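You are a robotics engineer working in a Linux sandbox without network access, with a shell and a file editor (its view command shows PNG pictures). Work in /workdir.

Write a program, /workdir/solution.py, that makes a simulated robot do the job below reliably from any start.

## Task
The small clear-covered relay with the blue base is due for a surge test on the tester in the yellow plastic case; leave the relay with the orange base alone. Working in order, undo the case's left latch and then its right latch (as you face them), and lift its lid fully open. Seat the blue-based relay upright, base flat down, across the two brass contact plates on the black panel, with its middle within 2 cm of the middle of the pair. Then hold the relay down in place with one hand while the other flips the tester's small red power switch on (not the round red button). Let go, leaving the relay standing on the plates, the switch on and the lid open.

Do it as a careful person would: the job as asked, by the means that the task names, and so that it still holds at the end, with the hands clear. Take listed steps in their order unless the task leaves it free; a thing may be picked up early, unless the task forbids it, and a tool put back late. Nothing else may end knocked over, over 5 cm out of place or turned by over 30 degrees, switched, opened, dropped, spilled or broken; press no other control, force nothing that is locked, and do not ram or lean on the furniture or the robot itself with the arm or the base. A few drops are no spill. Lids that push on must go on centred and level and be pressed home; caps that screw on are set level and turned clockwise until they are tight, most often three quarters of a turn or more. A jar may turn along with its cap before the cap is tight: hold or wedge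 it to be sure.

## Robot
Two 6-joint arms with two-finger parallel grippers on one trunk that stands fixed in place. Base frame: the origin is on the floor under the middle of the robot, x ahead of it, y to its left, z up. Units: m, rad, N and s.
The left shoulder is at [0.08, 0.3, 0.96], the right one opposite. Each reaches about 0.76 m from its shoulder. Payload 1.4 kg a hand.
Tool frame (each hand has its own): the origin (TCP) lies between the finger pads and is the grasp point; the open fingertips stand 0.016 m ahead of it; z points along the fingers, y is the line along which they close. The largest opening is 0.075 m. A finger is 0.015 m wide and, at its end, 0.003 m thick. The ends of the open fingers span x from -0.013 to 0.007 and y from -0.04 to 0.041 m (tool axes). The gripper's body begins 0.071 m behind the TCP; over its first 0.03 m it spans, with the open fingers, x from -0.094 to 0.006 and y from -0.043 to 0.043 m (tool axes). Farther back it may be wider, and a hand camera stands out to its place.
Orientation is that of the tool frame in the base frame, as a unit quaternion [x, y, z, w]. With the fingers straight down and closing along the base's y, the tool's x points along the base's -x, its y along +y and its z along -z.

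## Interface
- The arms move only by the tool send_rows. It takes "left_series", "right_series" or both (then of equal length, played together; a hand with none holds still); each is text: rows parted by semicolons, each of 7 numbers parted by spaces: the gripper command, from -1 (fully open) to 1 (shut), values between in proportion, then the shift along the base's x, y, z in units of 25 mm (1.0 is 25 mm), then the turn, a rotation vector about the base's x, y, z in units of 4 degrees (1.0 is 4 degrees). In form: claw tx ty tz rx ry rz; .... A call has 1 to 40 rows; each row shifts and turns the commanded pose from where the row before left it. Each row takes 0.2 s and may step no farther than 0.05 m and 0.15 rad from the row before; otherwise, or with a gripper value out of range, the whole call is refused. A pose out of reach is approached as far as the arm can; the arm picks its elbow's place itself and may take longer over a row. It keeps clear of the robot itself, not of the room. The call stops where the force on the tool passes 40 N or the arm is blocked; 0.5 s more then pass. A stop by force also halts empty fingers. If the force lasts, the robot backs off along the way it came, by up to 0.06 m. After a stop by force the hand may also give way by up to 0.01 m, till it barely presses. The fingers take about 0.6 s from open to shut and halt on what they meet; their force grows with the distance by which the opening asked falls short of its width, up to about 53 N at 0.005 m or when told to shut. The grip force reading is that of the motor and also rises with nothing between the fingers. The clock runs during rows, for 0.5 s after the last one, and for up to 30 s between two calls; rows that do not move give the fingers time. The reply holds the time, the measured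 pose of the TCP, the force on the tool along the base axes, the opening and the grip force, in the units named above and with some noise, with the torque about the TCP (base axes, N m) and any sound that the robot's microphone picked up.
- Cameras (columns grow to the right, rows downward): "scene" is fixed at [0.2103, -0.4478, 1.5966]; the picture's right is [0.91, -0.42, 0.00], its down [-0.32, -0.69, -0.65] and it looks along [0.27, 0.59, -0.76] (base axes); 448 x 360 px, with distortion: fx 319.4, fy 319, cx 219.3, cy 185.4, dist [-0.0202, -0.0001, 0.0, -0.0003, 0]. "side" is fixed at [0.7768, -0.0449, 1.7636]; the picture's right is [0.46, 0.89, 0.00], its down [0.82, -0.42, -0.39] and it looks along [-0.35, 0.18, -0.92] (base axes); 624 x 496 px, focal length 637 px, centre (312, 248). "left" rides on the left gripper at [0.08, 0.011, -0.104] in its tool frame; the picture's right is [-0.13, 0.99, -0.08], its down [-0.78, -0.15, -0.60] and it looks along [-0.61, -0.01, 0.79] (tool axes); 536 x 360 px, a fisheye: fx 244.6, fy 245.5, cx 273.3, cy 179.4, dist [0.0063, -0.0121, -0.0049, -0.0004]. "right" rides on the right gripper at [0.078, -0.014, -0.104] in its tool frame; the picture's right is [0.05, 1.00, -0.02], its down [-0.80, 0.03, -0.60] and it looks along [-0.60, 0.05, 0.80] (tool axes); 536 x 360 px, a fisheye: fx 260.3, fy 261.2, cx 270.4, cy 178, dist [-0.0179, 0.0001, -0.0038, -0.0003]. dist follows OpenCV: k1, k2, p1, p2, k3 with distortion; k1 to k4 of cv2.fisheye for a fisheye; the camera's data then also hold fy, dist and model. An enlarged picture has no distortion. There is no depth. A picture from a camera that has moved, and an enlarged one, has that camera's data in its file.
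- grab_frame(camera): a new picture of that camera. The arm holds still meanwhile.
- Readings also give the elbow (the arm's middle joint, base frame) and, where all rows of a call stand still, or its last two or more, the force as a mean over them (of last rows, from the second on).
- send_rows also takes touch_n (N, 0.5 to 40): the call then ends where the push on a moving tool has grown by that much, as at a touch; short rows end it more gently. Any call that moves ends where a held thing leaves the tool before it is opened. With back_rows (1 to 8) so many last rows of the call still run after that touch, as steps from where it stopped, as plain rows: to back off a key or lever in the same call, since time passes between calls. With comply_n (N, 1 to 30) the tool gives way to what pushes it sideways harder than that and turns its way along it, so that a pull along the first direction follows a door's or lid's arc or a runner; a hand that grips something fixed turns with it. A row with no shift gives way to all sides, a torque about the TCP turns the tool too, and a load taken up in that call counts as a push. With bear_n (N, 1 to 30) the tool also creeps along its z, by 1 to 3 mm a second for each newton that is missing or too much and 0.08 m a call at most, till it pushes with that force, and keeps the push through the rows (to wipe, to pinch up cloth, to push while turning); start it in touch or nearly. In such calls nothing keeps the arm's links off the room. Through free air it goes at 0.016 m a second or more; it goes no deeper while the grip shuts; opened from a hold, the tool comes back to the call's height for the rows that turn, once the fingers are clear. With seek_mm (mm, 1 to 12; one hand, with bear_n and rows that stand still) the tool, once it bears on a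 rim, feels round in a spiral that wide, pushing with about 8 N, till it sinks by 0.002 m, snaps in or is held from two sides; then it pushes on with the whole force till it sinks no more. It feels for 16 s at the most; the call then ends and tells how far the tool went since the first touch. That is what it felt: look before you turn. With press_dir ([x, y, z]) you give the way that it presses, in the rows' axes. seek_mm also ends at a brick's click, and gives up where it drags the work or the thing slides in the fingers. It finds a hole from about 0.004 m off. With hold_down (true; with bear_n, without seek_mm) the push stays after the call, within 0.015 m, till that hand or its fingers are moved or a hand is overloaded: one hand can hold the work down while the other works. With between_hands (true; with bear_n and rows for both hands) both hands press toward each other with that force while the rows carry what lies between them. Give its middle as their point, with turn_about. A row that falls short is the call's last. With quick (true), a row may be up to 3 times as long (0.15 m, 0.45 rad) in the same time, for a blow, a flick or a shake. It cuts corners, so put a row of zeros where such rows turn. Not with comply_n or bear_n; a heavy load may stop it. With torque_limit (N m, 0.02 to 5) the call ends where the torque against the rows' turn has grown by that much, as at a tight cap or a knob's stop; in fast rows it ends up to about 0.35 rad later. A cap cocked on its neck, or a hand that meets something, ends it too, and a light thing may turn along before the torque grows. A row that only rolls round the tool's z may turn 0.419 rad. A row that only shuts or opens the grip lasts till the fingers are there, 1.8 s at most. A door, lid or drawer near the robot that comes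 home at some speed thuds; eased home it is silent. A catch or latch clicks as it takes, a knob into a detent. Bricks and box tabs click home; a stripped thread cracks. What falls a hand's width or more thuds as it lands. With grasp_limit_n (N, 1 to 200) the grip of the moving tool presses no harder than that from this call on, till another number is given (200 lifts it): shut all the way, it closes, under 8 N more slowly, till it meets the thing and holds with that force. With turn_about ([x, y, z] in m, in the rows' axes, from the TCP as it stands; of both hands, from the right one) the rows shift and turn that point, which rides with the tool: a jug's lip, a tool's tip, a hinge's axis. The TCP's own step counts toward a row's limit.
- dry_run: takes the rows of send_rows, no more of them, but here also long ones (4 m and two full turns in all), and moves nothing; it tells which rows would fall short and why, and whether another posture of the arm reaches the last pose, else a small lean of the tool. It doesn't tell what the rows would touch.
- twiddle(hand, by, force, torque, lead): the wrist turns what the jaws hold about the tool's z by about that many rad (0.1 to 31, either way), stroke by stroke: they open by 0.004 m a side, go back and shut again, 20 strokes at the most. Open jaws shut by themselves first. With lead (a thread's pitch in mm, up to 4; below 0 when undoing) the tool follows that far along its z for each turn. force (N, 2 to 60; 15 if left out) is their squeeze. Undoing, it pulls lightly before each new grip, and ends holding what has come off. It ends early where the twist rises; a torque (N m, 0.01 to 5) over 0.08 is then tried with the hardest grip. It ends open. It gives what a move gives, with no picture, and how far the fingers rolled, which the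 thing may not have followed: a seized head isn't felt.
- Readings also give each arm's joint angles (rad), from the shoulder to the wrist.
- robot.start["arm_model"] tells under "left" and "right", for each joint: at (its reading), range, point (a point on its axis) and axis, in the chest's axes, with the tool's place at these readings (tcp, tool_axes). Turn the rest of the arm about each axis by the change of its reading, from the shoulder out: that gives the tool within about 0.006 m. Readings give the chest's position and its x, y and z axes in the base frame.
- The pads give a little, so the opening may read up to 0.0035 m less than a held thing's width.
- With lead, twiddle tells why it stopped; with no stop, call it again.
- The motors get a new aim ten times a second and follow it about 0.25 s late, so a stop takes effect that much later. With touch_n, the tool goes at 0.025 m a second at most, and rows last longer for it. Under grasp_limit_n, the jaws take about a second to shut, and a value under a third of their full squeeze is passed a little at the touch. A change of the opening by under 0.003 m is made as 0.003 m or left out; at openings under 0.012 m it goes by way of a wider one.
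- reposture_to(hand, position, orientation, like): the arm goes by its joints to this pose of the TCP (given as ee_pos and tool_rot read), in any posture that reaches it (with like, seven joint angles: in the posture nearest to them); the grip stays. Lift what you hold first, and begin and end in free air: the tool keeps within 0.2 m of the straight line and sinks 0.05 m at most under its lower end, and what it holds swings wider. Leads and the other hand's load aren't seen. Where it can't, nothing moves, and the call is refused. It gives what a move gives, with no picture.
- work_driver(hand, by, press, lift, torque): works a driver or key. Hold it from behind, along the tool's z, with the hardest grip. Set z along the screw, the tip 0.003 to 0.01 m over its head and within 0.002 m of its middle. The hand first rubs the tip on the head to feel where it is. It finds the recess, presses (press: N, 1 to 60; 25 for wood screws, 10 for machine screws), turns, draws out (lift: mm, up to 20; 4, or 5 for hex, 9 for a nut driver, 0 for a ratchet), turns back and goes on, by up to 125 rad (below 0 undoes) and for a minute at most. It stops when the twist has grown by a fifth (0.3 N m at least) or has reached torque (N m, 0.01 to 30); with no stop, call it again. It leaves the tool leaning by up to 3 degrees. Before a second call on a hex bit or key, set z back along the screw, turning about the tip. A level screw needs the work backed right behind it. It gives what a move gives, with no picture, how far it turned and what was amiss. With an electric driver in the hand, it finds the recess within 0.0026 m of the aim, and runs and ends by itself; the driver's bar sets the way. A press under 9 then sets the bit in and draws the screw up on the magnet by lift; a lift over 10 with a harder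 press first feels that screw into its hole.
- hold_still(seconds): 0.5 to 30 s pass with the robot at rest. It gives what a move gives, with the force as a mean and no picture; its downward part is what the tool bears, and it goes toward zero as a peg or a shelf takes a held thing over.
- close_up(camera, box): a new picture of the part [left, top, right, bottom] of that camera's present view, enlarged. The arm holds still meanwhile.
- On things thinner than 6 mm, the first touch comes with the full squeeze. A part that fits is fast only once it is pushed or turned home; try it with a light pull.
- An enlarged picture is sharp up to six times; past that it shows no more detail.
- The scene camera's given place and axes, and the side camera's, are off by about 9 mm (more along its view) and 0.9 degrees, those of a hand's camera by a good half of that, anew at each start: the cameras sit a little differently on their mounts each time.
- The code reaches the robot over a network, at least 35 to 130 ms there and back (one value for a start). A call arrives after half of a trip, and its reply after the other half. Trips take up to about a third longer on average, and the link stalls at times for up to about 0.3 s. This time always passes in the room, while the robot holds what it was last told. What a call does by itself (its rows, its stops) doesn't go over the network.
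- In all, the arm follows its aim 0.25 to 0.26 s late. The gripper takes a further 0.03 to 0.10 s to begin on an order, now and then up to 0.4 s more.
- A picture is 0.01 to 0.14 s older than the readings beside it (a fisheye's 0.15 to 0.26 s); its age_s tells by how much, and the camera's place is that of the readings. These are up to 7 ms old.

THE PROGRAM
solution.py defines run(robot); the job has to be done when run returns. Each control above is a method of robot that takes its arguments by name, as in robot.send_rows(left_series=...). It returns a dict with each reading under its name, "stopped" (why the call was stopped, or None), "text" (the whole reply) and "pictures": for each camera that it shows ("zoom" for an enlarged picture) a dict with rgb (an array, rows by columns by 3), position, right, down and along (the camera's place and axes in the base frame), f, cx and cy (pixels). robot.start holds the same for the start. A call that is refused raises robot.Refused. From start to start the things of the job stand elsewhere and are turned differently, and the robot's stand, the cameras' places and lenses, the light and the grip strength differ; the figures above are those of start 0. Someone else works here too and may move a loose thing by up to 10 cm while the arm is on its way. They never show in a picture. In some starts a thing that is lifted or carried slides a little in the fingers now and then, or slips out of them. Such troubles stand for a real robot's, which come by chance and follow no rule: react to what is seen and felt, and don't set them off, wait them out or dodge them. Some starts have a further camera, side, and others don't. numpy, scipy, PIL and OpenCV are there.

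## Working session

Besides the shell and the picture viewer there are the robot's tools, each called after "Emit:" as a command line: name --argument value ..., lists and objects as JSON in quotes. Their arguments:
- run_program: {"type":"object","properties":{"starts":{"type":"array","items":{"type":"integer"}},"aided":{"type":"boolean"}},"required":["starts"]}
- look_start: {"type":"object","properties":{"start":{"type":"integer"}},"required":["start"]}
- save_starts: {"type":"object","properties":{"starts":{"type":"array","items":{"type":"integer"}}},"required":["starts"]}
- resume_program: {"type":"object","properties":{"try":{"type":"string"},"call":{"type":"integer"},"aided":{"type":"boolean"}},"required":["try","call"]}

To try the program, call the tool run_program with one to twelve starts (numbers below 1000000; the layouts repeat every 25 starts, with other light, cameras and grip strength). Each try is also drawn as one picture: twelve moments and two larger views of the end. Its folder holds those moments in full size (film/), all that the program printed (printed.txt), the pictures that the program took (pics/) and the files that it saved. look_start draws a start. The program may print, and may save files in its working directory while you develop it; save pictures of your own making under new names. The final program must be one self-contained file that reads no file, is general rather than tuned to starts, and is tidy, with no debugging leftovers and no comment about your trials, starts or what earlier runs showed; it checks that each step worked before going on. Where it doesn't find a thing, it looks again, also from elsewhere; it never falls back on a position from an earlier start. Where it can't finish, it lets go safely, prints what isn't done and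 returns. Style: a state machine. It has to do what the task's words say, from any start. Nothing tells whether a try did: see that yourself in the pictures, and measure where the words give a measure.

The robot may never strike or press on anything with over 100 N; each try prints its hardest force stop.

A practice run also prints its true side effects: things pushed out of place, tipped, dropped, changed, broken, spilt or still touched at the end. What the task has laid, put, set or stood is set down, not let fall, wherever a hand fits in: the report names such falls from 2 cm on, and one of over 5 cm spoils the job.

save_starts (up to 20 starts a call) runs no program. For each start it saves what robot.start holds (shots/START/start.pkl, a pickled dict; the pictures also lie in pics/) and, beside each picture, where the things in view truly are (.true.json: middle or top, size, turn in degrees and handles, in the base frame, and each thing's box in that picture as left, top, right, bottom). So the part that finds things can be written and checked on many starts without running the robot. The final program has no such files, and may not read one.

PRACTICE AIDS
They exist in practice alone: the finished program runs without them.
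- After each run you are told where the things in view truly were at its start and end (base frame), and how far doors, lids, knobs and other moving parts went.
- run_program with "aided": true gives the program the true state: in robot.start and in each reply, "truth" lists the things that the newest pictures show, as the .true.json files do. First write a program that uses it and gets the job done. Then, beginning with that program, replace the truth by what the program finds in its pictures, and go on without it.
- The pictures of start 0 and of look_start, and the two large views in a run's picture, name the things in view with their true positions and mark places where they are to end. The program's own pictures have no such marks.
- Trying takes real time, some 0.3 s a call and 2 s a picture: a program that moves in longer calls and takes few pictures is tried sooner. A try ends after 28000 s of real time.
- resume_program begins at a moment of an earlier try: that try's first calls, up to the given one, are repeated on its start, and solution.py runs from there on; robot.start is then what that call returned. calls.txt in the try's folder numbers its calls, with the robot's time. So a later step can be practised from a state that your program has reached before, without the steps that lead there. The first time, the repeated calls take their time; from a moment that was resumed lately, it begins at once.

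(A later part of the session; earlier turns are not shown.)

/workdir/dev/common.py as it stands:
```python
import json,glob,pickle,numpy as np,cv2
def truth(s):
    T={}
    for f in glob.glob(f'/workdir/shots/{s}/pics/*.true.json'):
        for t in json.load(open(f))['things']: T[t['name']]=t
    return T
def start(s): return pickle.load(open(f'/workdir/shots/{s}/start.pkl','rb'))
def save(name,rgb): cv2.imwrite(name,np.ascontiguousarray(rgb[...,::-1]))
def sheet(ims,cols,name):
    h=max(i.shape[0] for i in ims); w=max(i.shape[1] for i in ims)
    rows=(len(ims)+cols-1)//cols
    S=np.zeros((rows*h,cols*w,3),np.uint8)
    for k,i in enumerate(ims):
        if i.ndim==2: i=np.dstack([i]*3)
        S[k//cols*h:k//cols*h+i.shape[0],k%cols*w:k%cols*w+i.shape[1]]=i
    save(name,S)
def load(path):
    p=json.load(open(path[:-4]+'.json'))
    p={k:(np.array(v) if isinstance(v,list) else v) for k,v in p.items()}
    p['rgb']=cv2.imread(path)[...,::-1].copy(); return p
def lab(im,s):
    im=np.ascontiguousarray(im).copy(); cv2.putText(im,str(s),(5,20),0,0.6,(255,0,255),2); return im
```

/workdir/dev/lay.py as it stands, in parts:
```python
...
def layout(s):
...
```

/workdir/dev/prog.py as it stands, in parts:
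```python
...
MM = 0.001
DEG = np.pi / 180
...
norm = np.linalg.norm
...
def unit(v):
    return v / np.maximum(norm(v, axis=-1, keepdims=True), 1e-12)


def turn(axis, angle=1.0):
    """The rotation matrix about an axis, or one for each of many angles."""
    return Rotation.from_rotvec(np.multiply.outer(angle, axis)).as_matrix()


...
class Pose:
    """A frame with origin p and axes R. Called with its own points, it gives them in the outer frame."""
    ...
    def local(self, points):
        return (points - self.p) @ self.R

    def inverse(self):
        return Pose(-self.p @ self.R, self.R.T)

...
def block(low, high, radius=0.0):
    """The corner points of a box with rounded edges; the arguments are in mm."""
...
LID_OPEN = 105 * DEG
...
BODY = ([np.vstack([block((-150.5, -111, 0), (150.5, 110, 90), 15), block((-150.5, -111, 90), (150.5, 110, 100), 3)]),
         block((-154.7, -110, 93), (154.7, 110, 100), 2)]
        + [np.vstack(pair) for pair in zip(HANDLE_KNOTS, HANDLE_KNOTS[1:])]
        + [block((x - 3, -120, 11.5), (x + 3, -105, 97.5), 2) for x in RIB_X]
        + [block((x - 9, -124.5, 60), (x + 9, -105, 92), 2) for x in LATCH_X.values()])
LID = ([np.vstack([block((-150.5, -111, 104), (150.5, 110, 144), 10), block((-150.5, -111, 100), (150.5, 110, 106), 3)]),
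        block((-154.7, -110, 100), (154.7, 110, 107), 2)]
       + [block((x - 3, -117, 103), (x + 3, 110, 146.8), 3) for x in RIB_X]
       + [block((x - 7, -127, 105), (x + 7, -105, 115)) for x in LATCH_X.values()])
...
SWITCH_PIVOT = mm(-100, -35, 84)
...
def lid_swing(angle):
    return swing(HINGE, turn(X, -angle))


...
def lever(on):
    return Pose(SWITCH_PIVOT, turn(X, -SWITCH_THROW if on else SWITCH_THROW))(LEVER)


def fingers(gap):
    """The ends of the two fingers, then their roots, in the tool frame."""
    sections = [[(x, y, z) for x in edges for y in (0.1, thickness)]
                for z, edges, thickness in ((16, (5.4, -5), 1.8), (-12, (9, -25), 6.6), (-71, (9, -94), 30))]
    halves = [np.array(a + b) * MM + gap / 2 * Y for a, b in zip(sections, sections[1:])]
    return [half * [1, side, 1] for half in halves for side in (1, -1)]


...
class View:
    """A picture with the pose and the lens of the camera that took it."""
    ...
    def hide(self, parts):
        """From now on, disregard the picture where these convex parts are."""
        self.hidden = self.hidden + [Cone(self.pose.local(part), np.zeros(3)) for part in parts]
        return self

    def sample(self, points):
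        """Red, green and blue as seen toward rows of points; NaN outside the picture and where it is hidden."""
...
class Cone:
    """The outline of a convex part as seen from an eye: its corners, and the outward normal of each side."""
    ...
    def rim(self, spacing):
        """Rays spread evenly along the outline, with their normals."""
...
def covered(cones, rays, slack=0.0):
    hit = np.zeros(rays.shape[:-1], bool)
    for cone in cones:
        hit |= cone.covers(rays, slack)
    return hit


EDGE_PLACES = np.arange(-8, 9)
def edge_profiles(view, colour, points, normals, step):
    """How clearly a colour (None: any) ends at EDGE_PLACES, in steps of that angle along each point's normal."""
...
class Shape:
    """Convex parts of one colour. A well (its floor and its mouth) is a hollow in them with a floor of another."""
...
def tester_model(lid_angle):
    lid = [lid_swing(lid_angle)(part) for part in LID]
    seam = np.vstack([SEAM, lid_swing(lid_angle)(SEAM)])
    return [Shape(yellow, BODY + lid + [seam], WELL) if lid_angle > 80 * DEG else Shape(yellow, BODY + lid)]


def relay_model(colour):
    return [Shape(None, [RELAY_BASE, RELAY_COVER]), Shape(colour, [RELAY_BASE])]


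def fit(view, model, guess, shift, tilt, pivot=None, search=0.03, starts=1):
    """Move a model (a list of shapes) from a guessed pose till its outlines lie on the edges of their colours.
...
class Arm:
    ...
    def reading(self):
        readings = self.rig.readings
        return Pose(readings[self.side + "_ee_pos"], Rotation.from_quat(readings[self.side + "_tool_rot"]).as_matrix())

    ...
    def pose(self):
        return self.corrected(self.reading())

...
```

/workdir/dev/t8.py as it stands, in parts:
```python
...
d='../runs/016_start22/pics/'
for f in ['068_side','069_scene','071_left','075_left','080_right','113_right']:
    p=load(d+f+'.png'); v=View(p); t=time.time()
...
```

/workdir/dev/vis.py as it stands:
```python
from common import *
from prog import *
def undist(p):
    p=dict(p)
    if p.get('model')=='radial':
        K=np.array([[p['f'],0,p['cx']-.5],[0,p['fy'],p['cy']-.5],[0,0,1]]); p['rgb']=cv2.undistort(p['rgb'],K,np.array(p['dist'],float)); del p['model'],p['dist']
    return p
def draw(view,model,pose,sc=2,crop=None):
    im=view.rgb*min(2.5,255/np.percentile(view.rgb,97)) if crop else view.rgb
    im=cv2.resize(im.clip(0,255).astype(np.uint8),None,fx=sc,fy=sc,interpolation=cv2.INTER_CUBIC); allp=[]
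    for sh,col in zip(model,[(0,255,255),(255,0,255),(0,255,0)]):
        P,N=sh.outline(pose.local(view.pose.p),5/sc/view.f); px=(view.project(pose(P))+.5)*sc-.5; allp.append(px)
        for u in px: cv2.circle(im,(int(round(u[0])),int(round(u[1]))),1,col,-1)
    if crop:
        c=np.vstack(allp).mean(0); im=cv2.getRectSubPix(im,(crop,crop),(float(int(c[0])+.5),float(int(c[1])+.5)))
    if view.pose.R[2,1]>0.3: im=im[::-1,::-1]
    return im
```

View /workdir/runs/020_start22/film.png

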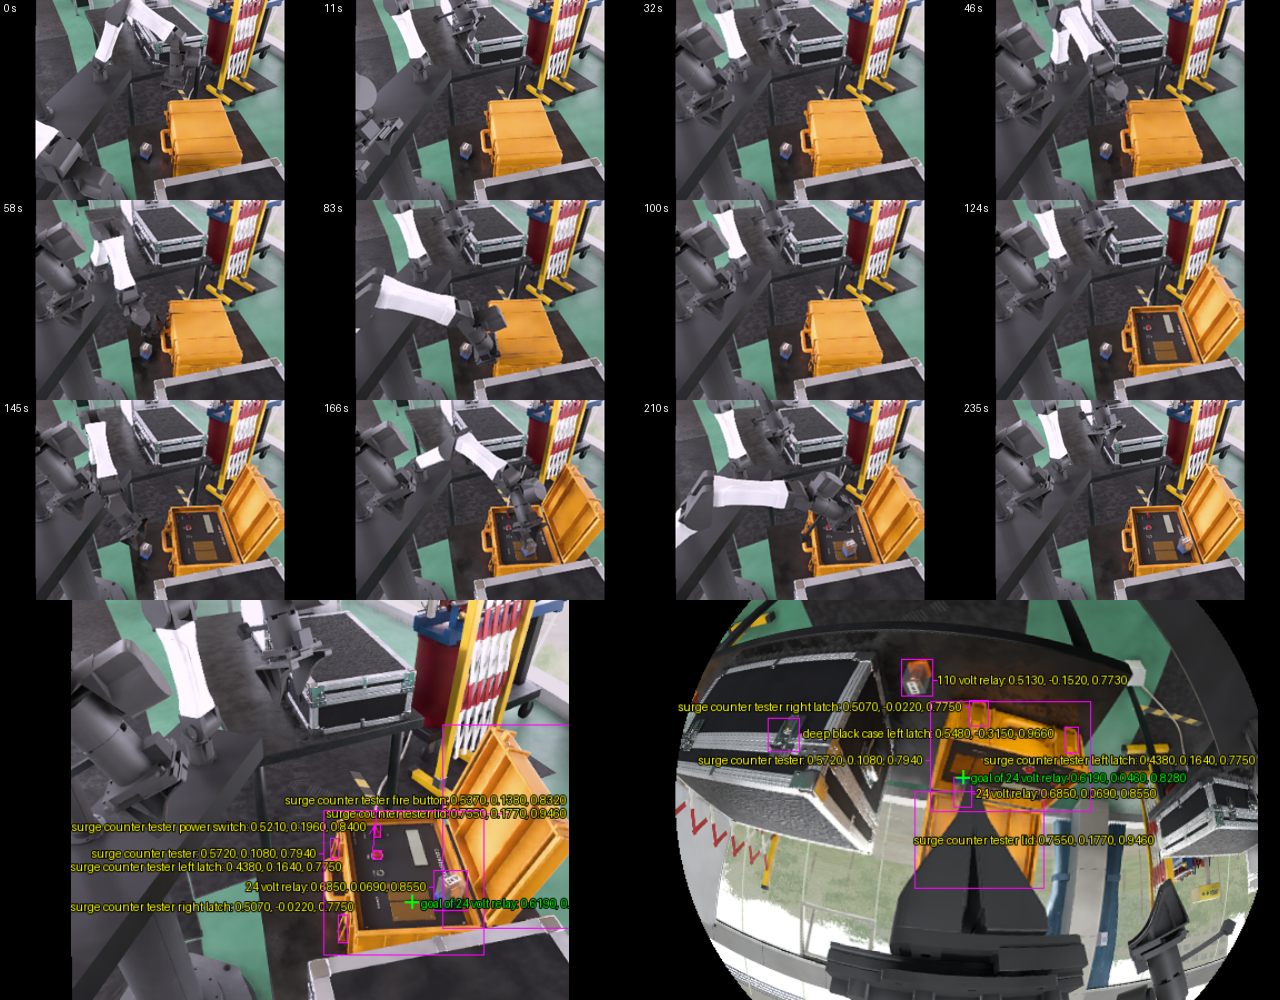

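```bash
cd /workdir/dev && cat > sv.py <<'E'
# usage: sv.py run cols scale n1 n2 ... : views of a run with the fits drawn
import sys
from vis import *
def rundir(r): return sorted(glob.glob(f'/workdir/runs/*{r}*'))[-1] if not r.isdigit() else sorted(glob.glob(f'/workdir/runs/*_start{r}'))[-1]
def views(d):
    out={}
    for e in pickle.load(open(d+'/views.pkl','rb')):
        f=glob.glob(f"{d}/pics/{e['n']:03d}_*.png")
        if f: e['file']=f[0]; out[e['n']]=e
    return out
def getview(e):
    v=View(load(e['file'])); v.pose=Pose(*e['pose']); v.hidden=[]
    for N in e['hidden']: c=Cone.__new__(Cone); c.normals=N; v.hidden.append(c)
    return v
def true_case(T):
    a,b=(np.array(T[f'surge counter tester {k} latch']['pivot']) for k in('left','right')); hp=np.array(T['surge counter tester lid']['pivot'])
    y=hp-(a+b)/2; y[2]=0; x=unit(unit(b-a)+np.cross(unit(y),Z)); y=np.cross(Z,x)
    return Pose(hp-0.113*y-0.1*Z,np.c_[x,y,Z])
def show(e,sc):
    v=getview(e); sc=sc*536/v.size[0]*(0.67 if 'zoom' in e['file'] else 1)
    if not e['fits']: return draw(v,[],Pose(),sc)
    who,vp,P,q=e['fits'][-1]; v.pose=Pose(*vp)
    m=relay_model(blue) if who in('blue','orange','look_at_relay') else [Shape(red,[lever(1)])] if 'genexpr' in who else [Shape(red,fingers(.075)[:2])] if who=='calibrate' else tester_model(e['lid'])
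    return draw(v,m,Pose(*P),sc)
if __name__=='__main__':
    ims=[]
    for a in sys.argv[4:]:
        r,n=a.split(':') if ':' in a else (sys.argv[1],a)
        ims.append(lab(show(views(rundir(r))[int(n)],float(sys.argv[3])),a))
    sheet(ims,int(sys.argv[2]),'/workdir/dev/v/s.png')
E
python3 sv.py 22 3 1 65 75 82 88 86 80
```

```text
Traceback (most recent call last):
  File "/workdir/dev/sv.py", line 29, in <module>
    ims.append(lab(show(views(rundir(r))[int(n)],float(sys.argv[3])),a))
                        ~~~~~~~~~~~~~~~~^^^^^^^^
KeyError: 65
```

View /workdir/dev/v/s.png

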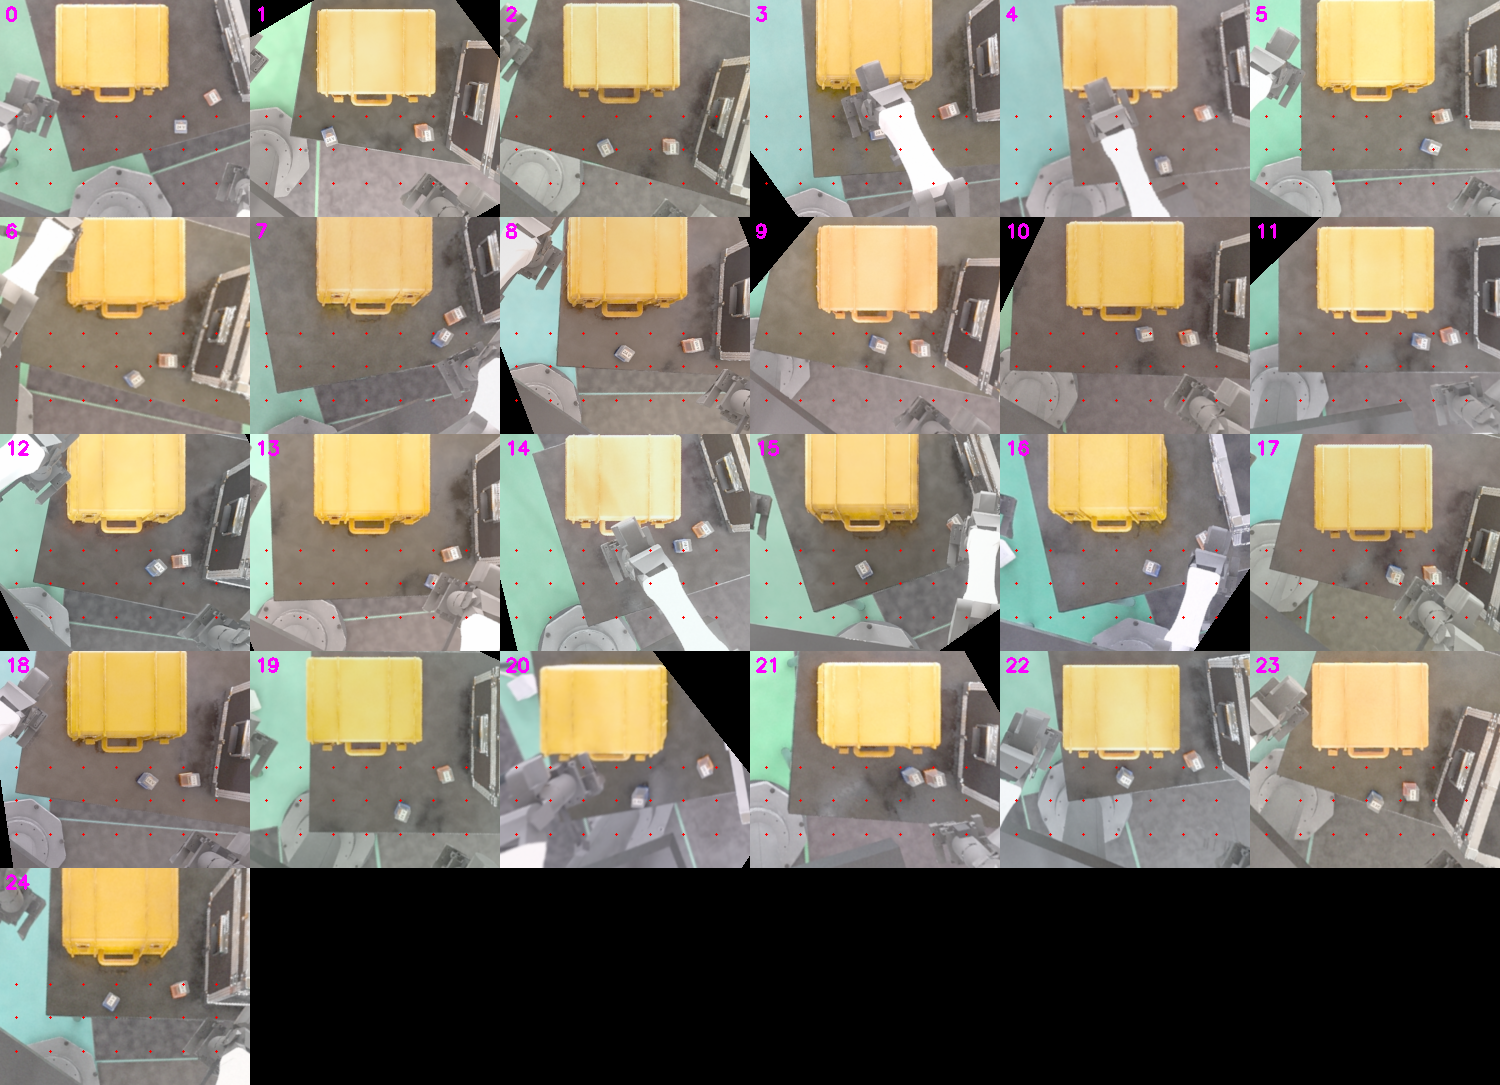

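```bash
cd /workdir/dev && ls ../runs/020_start22/pics/*.png | xargs -n1 basename | tr '\n' ' '; sed -i "s/{e\['n'\]:03d}/{e['n']-1:03d}/" sv.py; rm v/s.png; python3 sv.py 22 3 1 65 75 82 88 86 80
```

```text
000_left.png 000_right.png 000_scene.png 000_side.png 006_side.png 007_scene.png 010_left.png 011_left.png 015_right.png 016_right.png 018_zoom.png 019_zoom.png 021_side.png 024_left.png 036_left.png 039_side.png 041_right.png 054_right.png 057_side.png 059_left.png 070_side.png 073_zoom.png 083_left.png 094_left.png 095_zoom.png 098_side.png 101_left.png 103_right.png 104_zoom.png 108_side.png 111_left.png 112_zoom.png 114_side.png Traceback (most recent call last):
  File "/workdir/dev/sv.py", line 29, in <module>
    ims.append(lab(show(views(rundir(r))[int(n)],float(sys.argv[3])),a))
                        ~~~~~~~~~~~~~~~~^^^^^^^^
KeyError: 65
```

View /workdir/dev/v/s.png

```text
The path /workdir/dev/v/s.png does not exist. Please provide a valid path.
```

```bash
cd /workdir/dev && python3 - <<'E'
s=open('sv.py').read()
a=s.index("    for e in pickle.load"); b=s.index("    return out")
s=s[:a]+'''    files=sorted((f for f in glob.glob(d+'/pics/*.png') if not f.split('/')[-1].startswith('000')),key=lambda f:int(f.split('/')[-1].split('_')[0]))
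    for e,f in zip(pickle.load(open(d+'/views.pkl','rb')),files): e['file']=f; out[e['n']]=e
'''+s[b:]
open('sv.py','w').write(s)
E
python3 sv.py 22 3 1 65 75 82 88 86 80
```

```text
(no output)
```

View /workdir/dev/v/s.png

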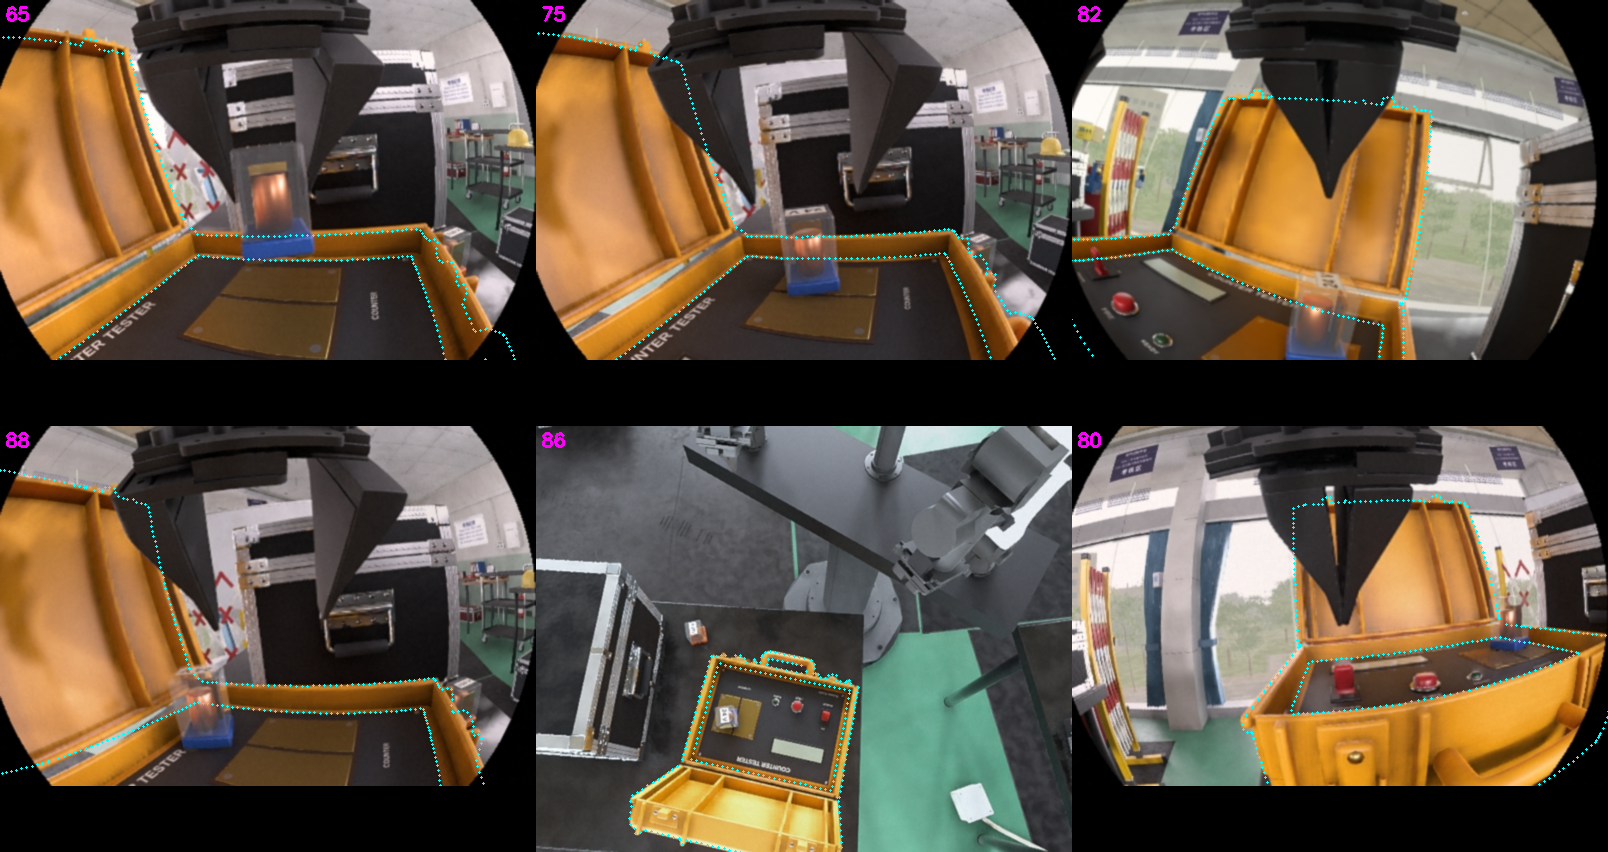

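```bash
cd /workdir/dev && cat ba2.py | head -70; cat > t10.py <<'E'
from sv import *
from lay import layout
T,O,C=layout(22); C=Pose(O,C); d='../runs/016_start22/pics/'; ims=[]
for f in ('072_zoom','068_side'):
    v=View(load(d+f+'.png')); P,q=fit(v,tester_model(LID_OPEN),C,0.02,0.05,search=0.1,starts=6)
    xs,ys=np.meshgrid(np.arange(-0.16,0.16,0.0005),np.arange(0.12,-0.12,-0.0005))
    im=np.nan_to_num(np.moveaxis(v.sample(P(np.dstack([xs,ys,0*xs+.083]))),0,-1)).astype(np.uint8).copy()
    for x in range(-140,141,20):
        for y in range(-100,101,20): cv2.circle(im,((x+160)*2,(120-y)*2),2 if x%100==0 and y%100==0 else 1,(0,255,255),-1)
    ims.append(im)
sheet(ims,2,'v/s.png')
E
python3 t10.py
```

```text
from vis import *
def grey(r,g,b): return 0.4-yellow(r,g,b)
def bundle(V,model,th,sig,colour,shift,tilt,search,its=6,prior=False,well=lambda t:()):
    keys=list(th); th0=dict(th); th=dict(th)
    for it in range(its):
        H=np.diag([1/sig.get(k,3)**2 for k in keys]); g=H@np.array([th0[k]-th[k] for k in keys]); res=[]
        for item in V:
            v,P,arg=item[:3]; M=model(th,arg); Wl=list(well(th)); Md=[model({**th,k:th[k]+0.1},arg)+list(well({**th,k:th[k]+0.1})) for k in keys]
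            P,q=fit(v,colour,M,P,shift,tilt,search=search,well=Wl); item[1]=P; eye=P.local(v.pose.p)
            cones=[Cone(m,eye) for m in M]; wc=[Cone(m,eye) for m in Wl]; A=[];B=[];r=[];w=[]
            for i,c in enumerate(cones+wc):
                rays,n=c.rim(3/v.f); sg=1 if i<len(M) else -1
                f=~covered([o for o in cones if o is not c],rays,-1e-5) if sg>0 else covered([o for o in wc if o is not c],rays); rays,n=rays[f],n[f]
                if not len(n): continue
                pts=rays+eye; E=np.nan_to_num(edge_profiles(v,colour,P(pts),sg*n@P.R.T,1/v.f))*np.exp(-EDGE_PLACES**2/2/(4 if it<its/2 else 2)**2); k=v.f/norm(rays,axis=1)[:,None]
                h0=(n@(M+Wl)[i].T).max(1); A.append(np.array([((n@m[i].T).max(1)-h0)/0.1 for m in Md]).T*k); B.append(np.c_[n,np.cross(pts,n)]*k); r.append(sg*(E@EDGE_PLACES)/(E.sum(1)+1e-9)); w.append(0.2*E.max(1))
            A,B,r,w=np.vstack(A),np.vstack(B),np.hstack(r),np.hstack(w); S=np.linalg.inv(B.T*w@B+np.diag(np.r_[np.broadcast_to(shift,3),np.broadcast_to(tilt,3)].clip(1e-5)**-2)); AB=A.T*w@B
            H+=A.T*w@A-AB@S@AB.T; g+=A.T*w@r-AB@S@(B.T*w@r); res.append((q,np.median(abs(r[w>0.05]))))
        for k,x in zip(keys,np.linalg.solve(H,g)): th[k]+=x
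        print(np.mean(res,0).round(3),end=' ')
    print({k:(round(float(th[k]),1),round(float(s),1)) for k,s in zip(keys,np.sqrt(np.diag(np.linalg.inv(H))))}); return th
def model(t,gap):
    globals().update(t); one=np.array([(x,y,z) for x,z,k in[(xa,16,t0),(xb,16,t0),(xc,-12,t1),(xd,-12,t1)] for y in(y0,k)])*MM+[0,gap/2,0]
    return [one,one*[1,-1,1]]
if __name__=='__main__':
  th=dict(xa=5,xb=-5,t0=1.5,xc=6,xd=-30,t1=7,y0=0); V=[]
  for d in sorted(glob.glob('../runs/01[78]_*')):
    L=pickle.load(open(f'{d}/log.pkl','rb'))
    for e in L['log']:
        if e['tag'] not in('tips','survey'): continue
        v=View(e['pic']); rd=Pose(*e['read']); v.pose=rd.inverse()@v.pose
        V.append([v,fit(v,grey,model(th,e['gap']),Pose(),0.008,0.005,search=0.1,starts=3)[0],e['gap'],d[-2:]+e['side'][0]])
  th=bundle(V,model,th,{'xa':0.1},grey,0.005,0.005,0.02)
  for v,P,gap,n in V:
    P,q=fit(v,grey,model(th,gap),Pose(),0.008,0.005,search=0.1,starts=3); print(n,'%.2f'%q,(P.p*1000).round(1),end='\n' if gap<0.01 else ' | ')
```

View /workdir/dev/v/s.png

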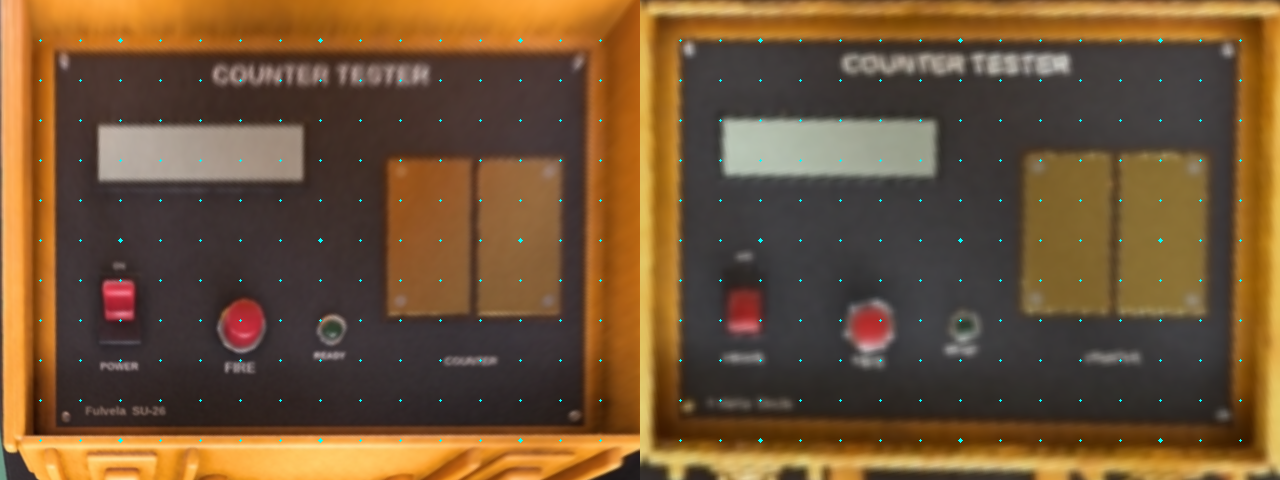

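```bash
cd /workdir/dev && cat > ba3.py <<'E'
from sv import *
from lay import layout
def bundle(V,model,th,sig={},its=6,shift=0.01,tilt=0.03):
    keys=list(th); th0=dict(th); th=dict(th)
    for it in range(its):
        H=np.diag([1/sig.get(k,3)**2 for k in keys]); g=H@np.array([th0[k]-th[k] for k in keys]); res=[]; cache={}
        for item in V:
            v,P,arg=item[:3]
            if arg not in cache: cache[arg]=model(th,arg),[model({**th,k:th[k]+0.1},arg) for k in keys]
            M,Md=cache[arg]
            P,q=fit(v,M,P,shift,tilt,pivot=v.pose.p+0.13*v.pose.R[:,2],search=0.04 if it<2 else 0.015); item[1]=P; eye=P.local(v.pose.p); A=[];B=[];r=[];w=[]
            for si,sh in enumerate(M):
                parts=list(sh.parts)+list(sh.well); cones=[Cone(m,eye) for m in sh.parts]; wc=[Cone(m,eye) for m in sh.well]
                for i,c in enumerate(cones+wc):
                    rays,n=c.rim(3/v.f); sg=1 if i<len(cones) else -1
                    f=~covered([o for o in cones if o is not c],rays,-1e-5) if sg>0 else covered([o for o in wc if o is not c],rays); rays,n=rays[f],n[f]
                    if not len(n): continue
                    pts=rays+eye; E=np.nan_to_num(edge_profiles(v,sh.colour,P(pts),sg*n@P.R.T,1/v.f))*np.exp(-EDGE_PLACES**2/2/(4 if it<its/2 else 2)**2); k=v.f/norm(rays,axis=1)[:,None]
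                    h0=(n@parts[i].T).max(1); A.append(np.array([((n@(list(m[si].parts)+list(m[si].well))[i].T).max(1)-h0)/0.1 for m in Md]).T*k); B.append(np.c_[n,np.cross(pts,n)]*k); r.append(sg*(E@EDGE_PLACES)/(E.sum(1)+1e-9)); w.append(0.2*E.max(1))
            A,B,r,w=np.vstack(A),np.vstack(B),np.hstack(r),np.hstack(w); S=np.linalg.inv(B.T*w@B+np.diag(np.r_[np.broadcast_to(shift,3),np.broadcast_to(tilt,3)].clip(1e-5)**-2)); AB=A.T*w@B
            H+=A.T*w@A-AB@S@AB.T; g+=A.T*w@r-AB@S@(B.T*w@r); res.append((q,np.median(abs(r[w>0.05]))))
        for k,x in zip(keys,np.linalg.solve(H,g)): th[k]+=x
        print(np.mean(res,0).round(3),end=' ')
    print({k:(round(float(th[k]),1),round(float(s),1)) for k,s in zip(keys,np.sqrt(np.diag(np.linalg.inv(H))))}); print(np.array(res)[:,0].round(2)); return th
def model(t,on):
    globals().update(t)
    body=[np.vstack([block((-150.5,-111,0),(150.5,yb,90),15),block((-150.5,-111,90),(150.5,yb,zr),3)]),block((-154.7,-yf,93),(154.7,yb,zr),2)]+BODY[2:]
    lid=[np.vstack([block((-150.5,-111,104),(150.5,yl,144),10),block((-150.5,-111,zl),(150.5,yl,106),3)]),block((-xl,-yf,zl),(xl,yl,107),2)]+LID[2:]
    ring=np.array([(np.cos(a)*rf-40,np.sin(a)*rf-45,z) for a in np.arange(16)*np.pi/8 for z in(zf0,zf1)])*MM
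    return [Shape(yellow,body+[lid_swing(LID_OPEN)(p) for p in lid],[block((-fx,-fy,82),(fx,fy,82)),block((-mx,-my,zr),(mx,my,zr))]),
            Shape(yellow,[block((75-px,-py,82),(75+px,py,84))]),Shape(None,[block((dx0,dy0,dz),(dx1,dy1,dz))]),
            Shape(red,[ring,Pose(SWITCH_PIVOT,turn(X,(-18 if on else 18)*DEG))(block((-lw,-lt,l0),(lw,lt,l1),2))])]
TH=dict(yb=110,yl=110,zr=100,zl=100,xl=154.7,yf=112,rf=9.5,zf0=85,zf1=92,fx=134,fy=94,mx=138,my=98,px=44,py=39,dx0=-111,dx1=-9,dy0=29,dy1=56,dz=85,lw=7,lt=2.8,l0=2,l1=22)
def data():
    T,O,C=layout(22); C=Pose(O,C); V=[]; st=start(22)
    for f in ['071_left','075_left','080_right','113_right']:
        v=View(load('../runs/016_start22/pics/'+f+'.png')); side=f[4:]; a=Pose(st[side+'_ee_pos'],Rotation.from_quat(st[side+'_tool_rot']).as_matrix()); mount=a.inverse()@View(st['pictures'][side]).pose
        tool=v.pose@mount.inverse(); v.hide([tool(x) for x in fingers(0.075 if f[:3]=='071' else 0)])
        V.append([v,fit(v,model(TH,0),C,0.02,0.05,pivot=tool.p,search=0.1,starts=6)[0],f[:3]=='113'])
    W=views(rundir('020_'))
    for n in(65,75,80,82,88):
        e=W[n]; v=getview(e); v.pose=Pose(*e['fits'][0][1]); V.append([v,fit(v,model(TH,0),Pose(*e['tester']),0.01,0.03,search=0.1,starts=6)[0],False])
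    return V
if __name__=='__main__':
    V=data(); th=bundle(V,model,TH,its=8)
    sheet([draw(v,model(th,a),P,1) for v,P,a in V],3,'v/s.png')
E
python3 ba3.py
```

```text
[0.703 0.787] [0.758 0.534] [0.775 0.491] [0.777 0.478] [0.775 0.304] [0.78  0.268] [0.78  0.257] [0.781 0.258] {'yb': (112.1, 0.6), 'yl': (108.7, 0.2), 'zr': (99.1, 0.2), 'zl': (101.7, 0.6), 'xl': (154.8, 0.4), 'yf': (111.1, 0.4), 'rf': (9.2, 0.4), 'zf0': (83.4, 0.5), 'zf1': (90.5, 0.5), 'fx': (132.3, 0.2), 'fy': (92.5, 0.2), 'mx': (136.8, 0.3), 'my': (105.5, 0.3), 'px': (42.3, 0.2), 'py': (37.9, 0.2), 'dx0': (-111.2, 1.0), 'dx1': (-9.1, 0.8), 'dy0': (27.2, 0.8), 'dy1': (54.9, 0.9), 'dz': (84.0, 0.4), 'lw': (7.2, 0.3), 'lt': (2.5, 0.6), 'l0': (-0.9, 0.8), 'l1': (23.3, 0.7)}
[0.85 0.77 0.84 0.83 0.79 0.8  0.67 0.78 0.7 ]
```

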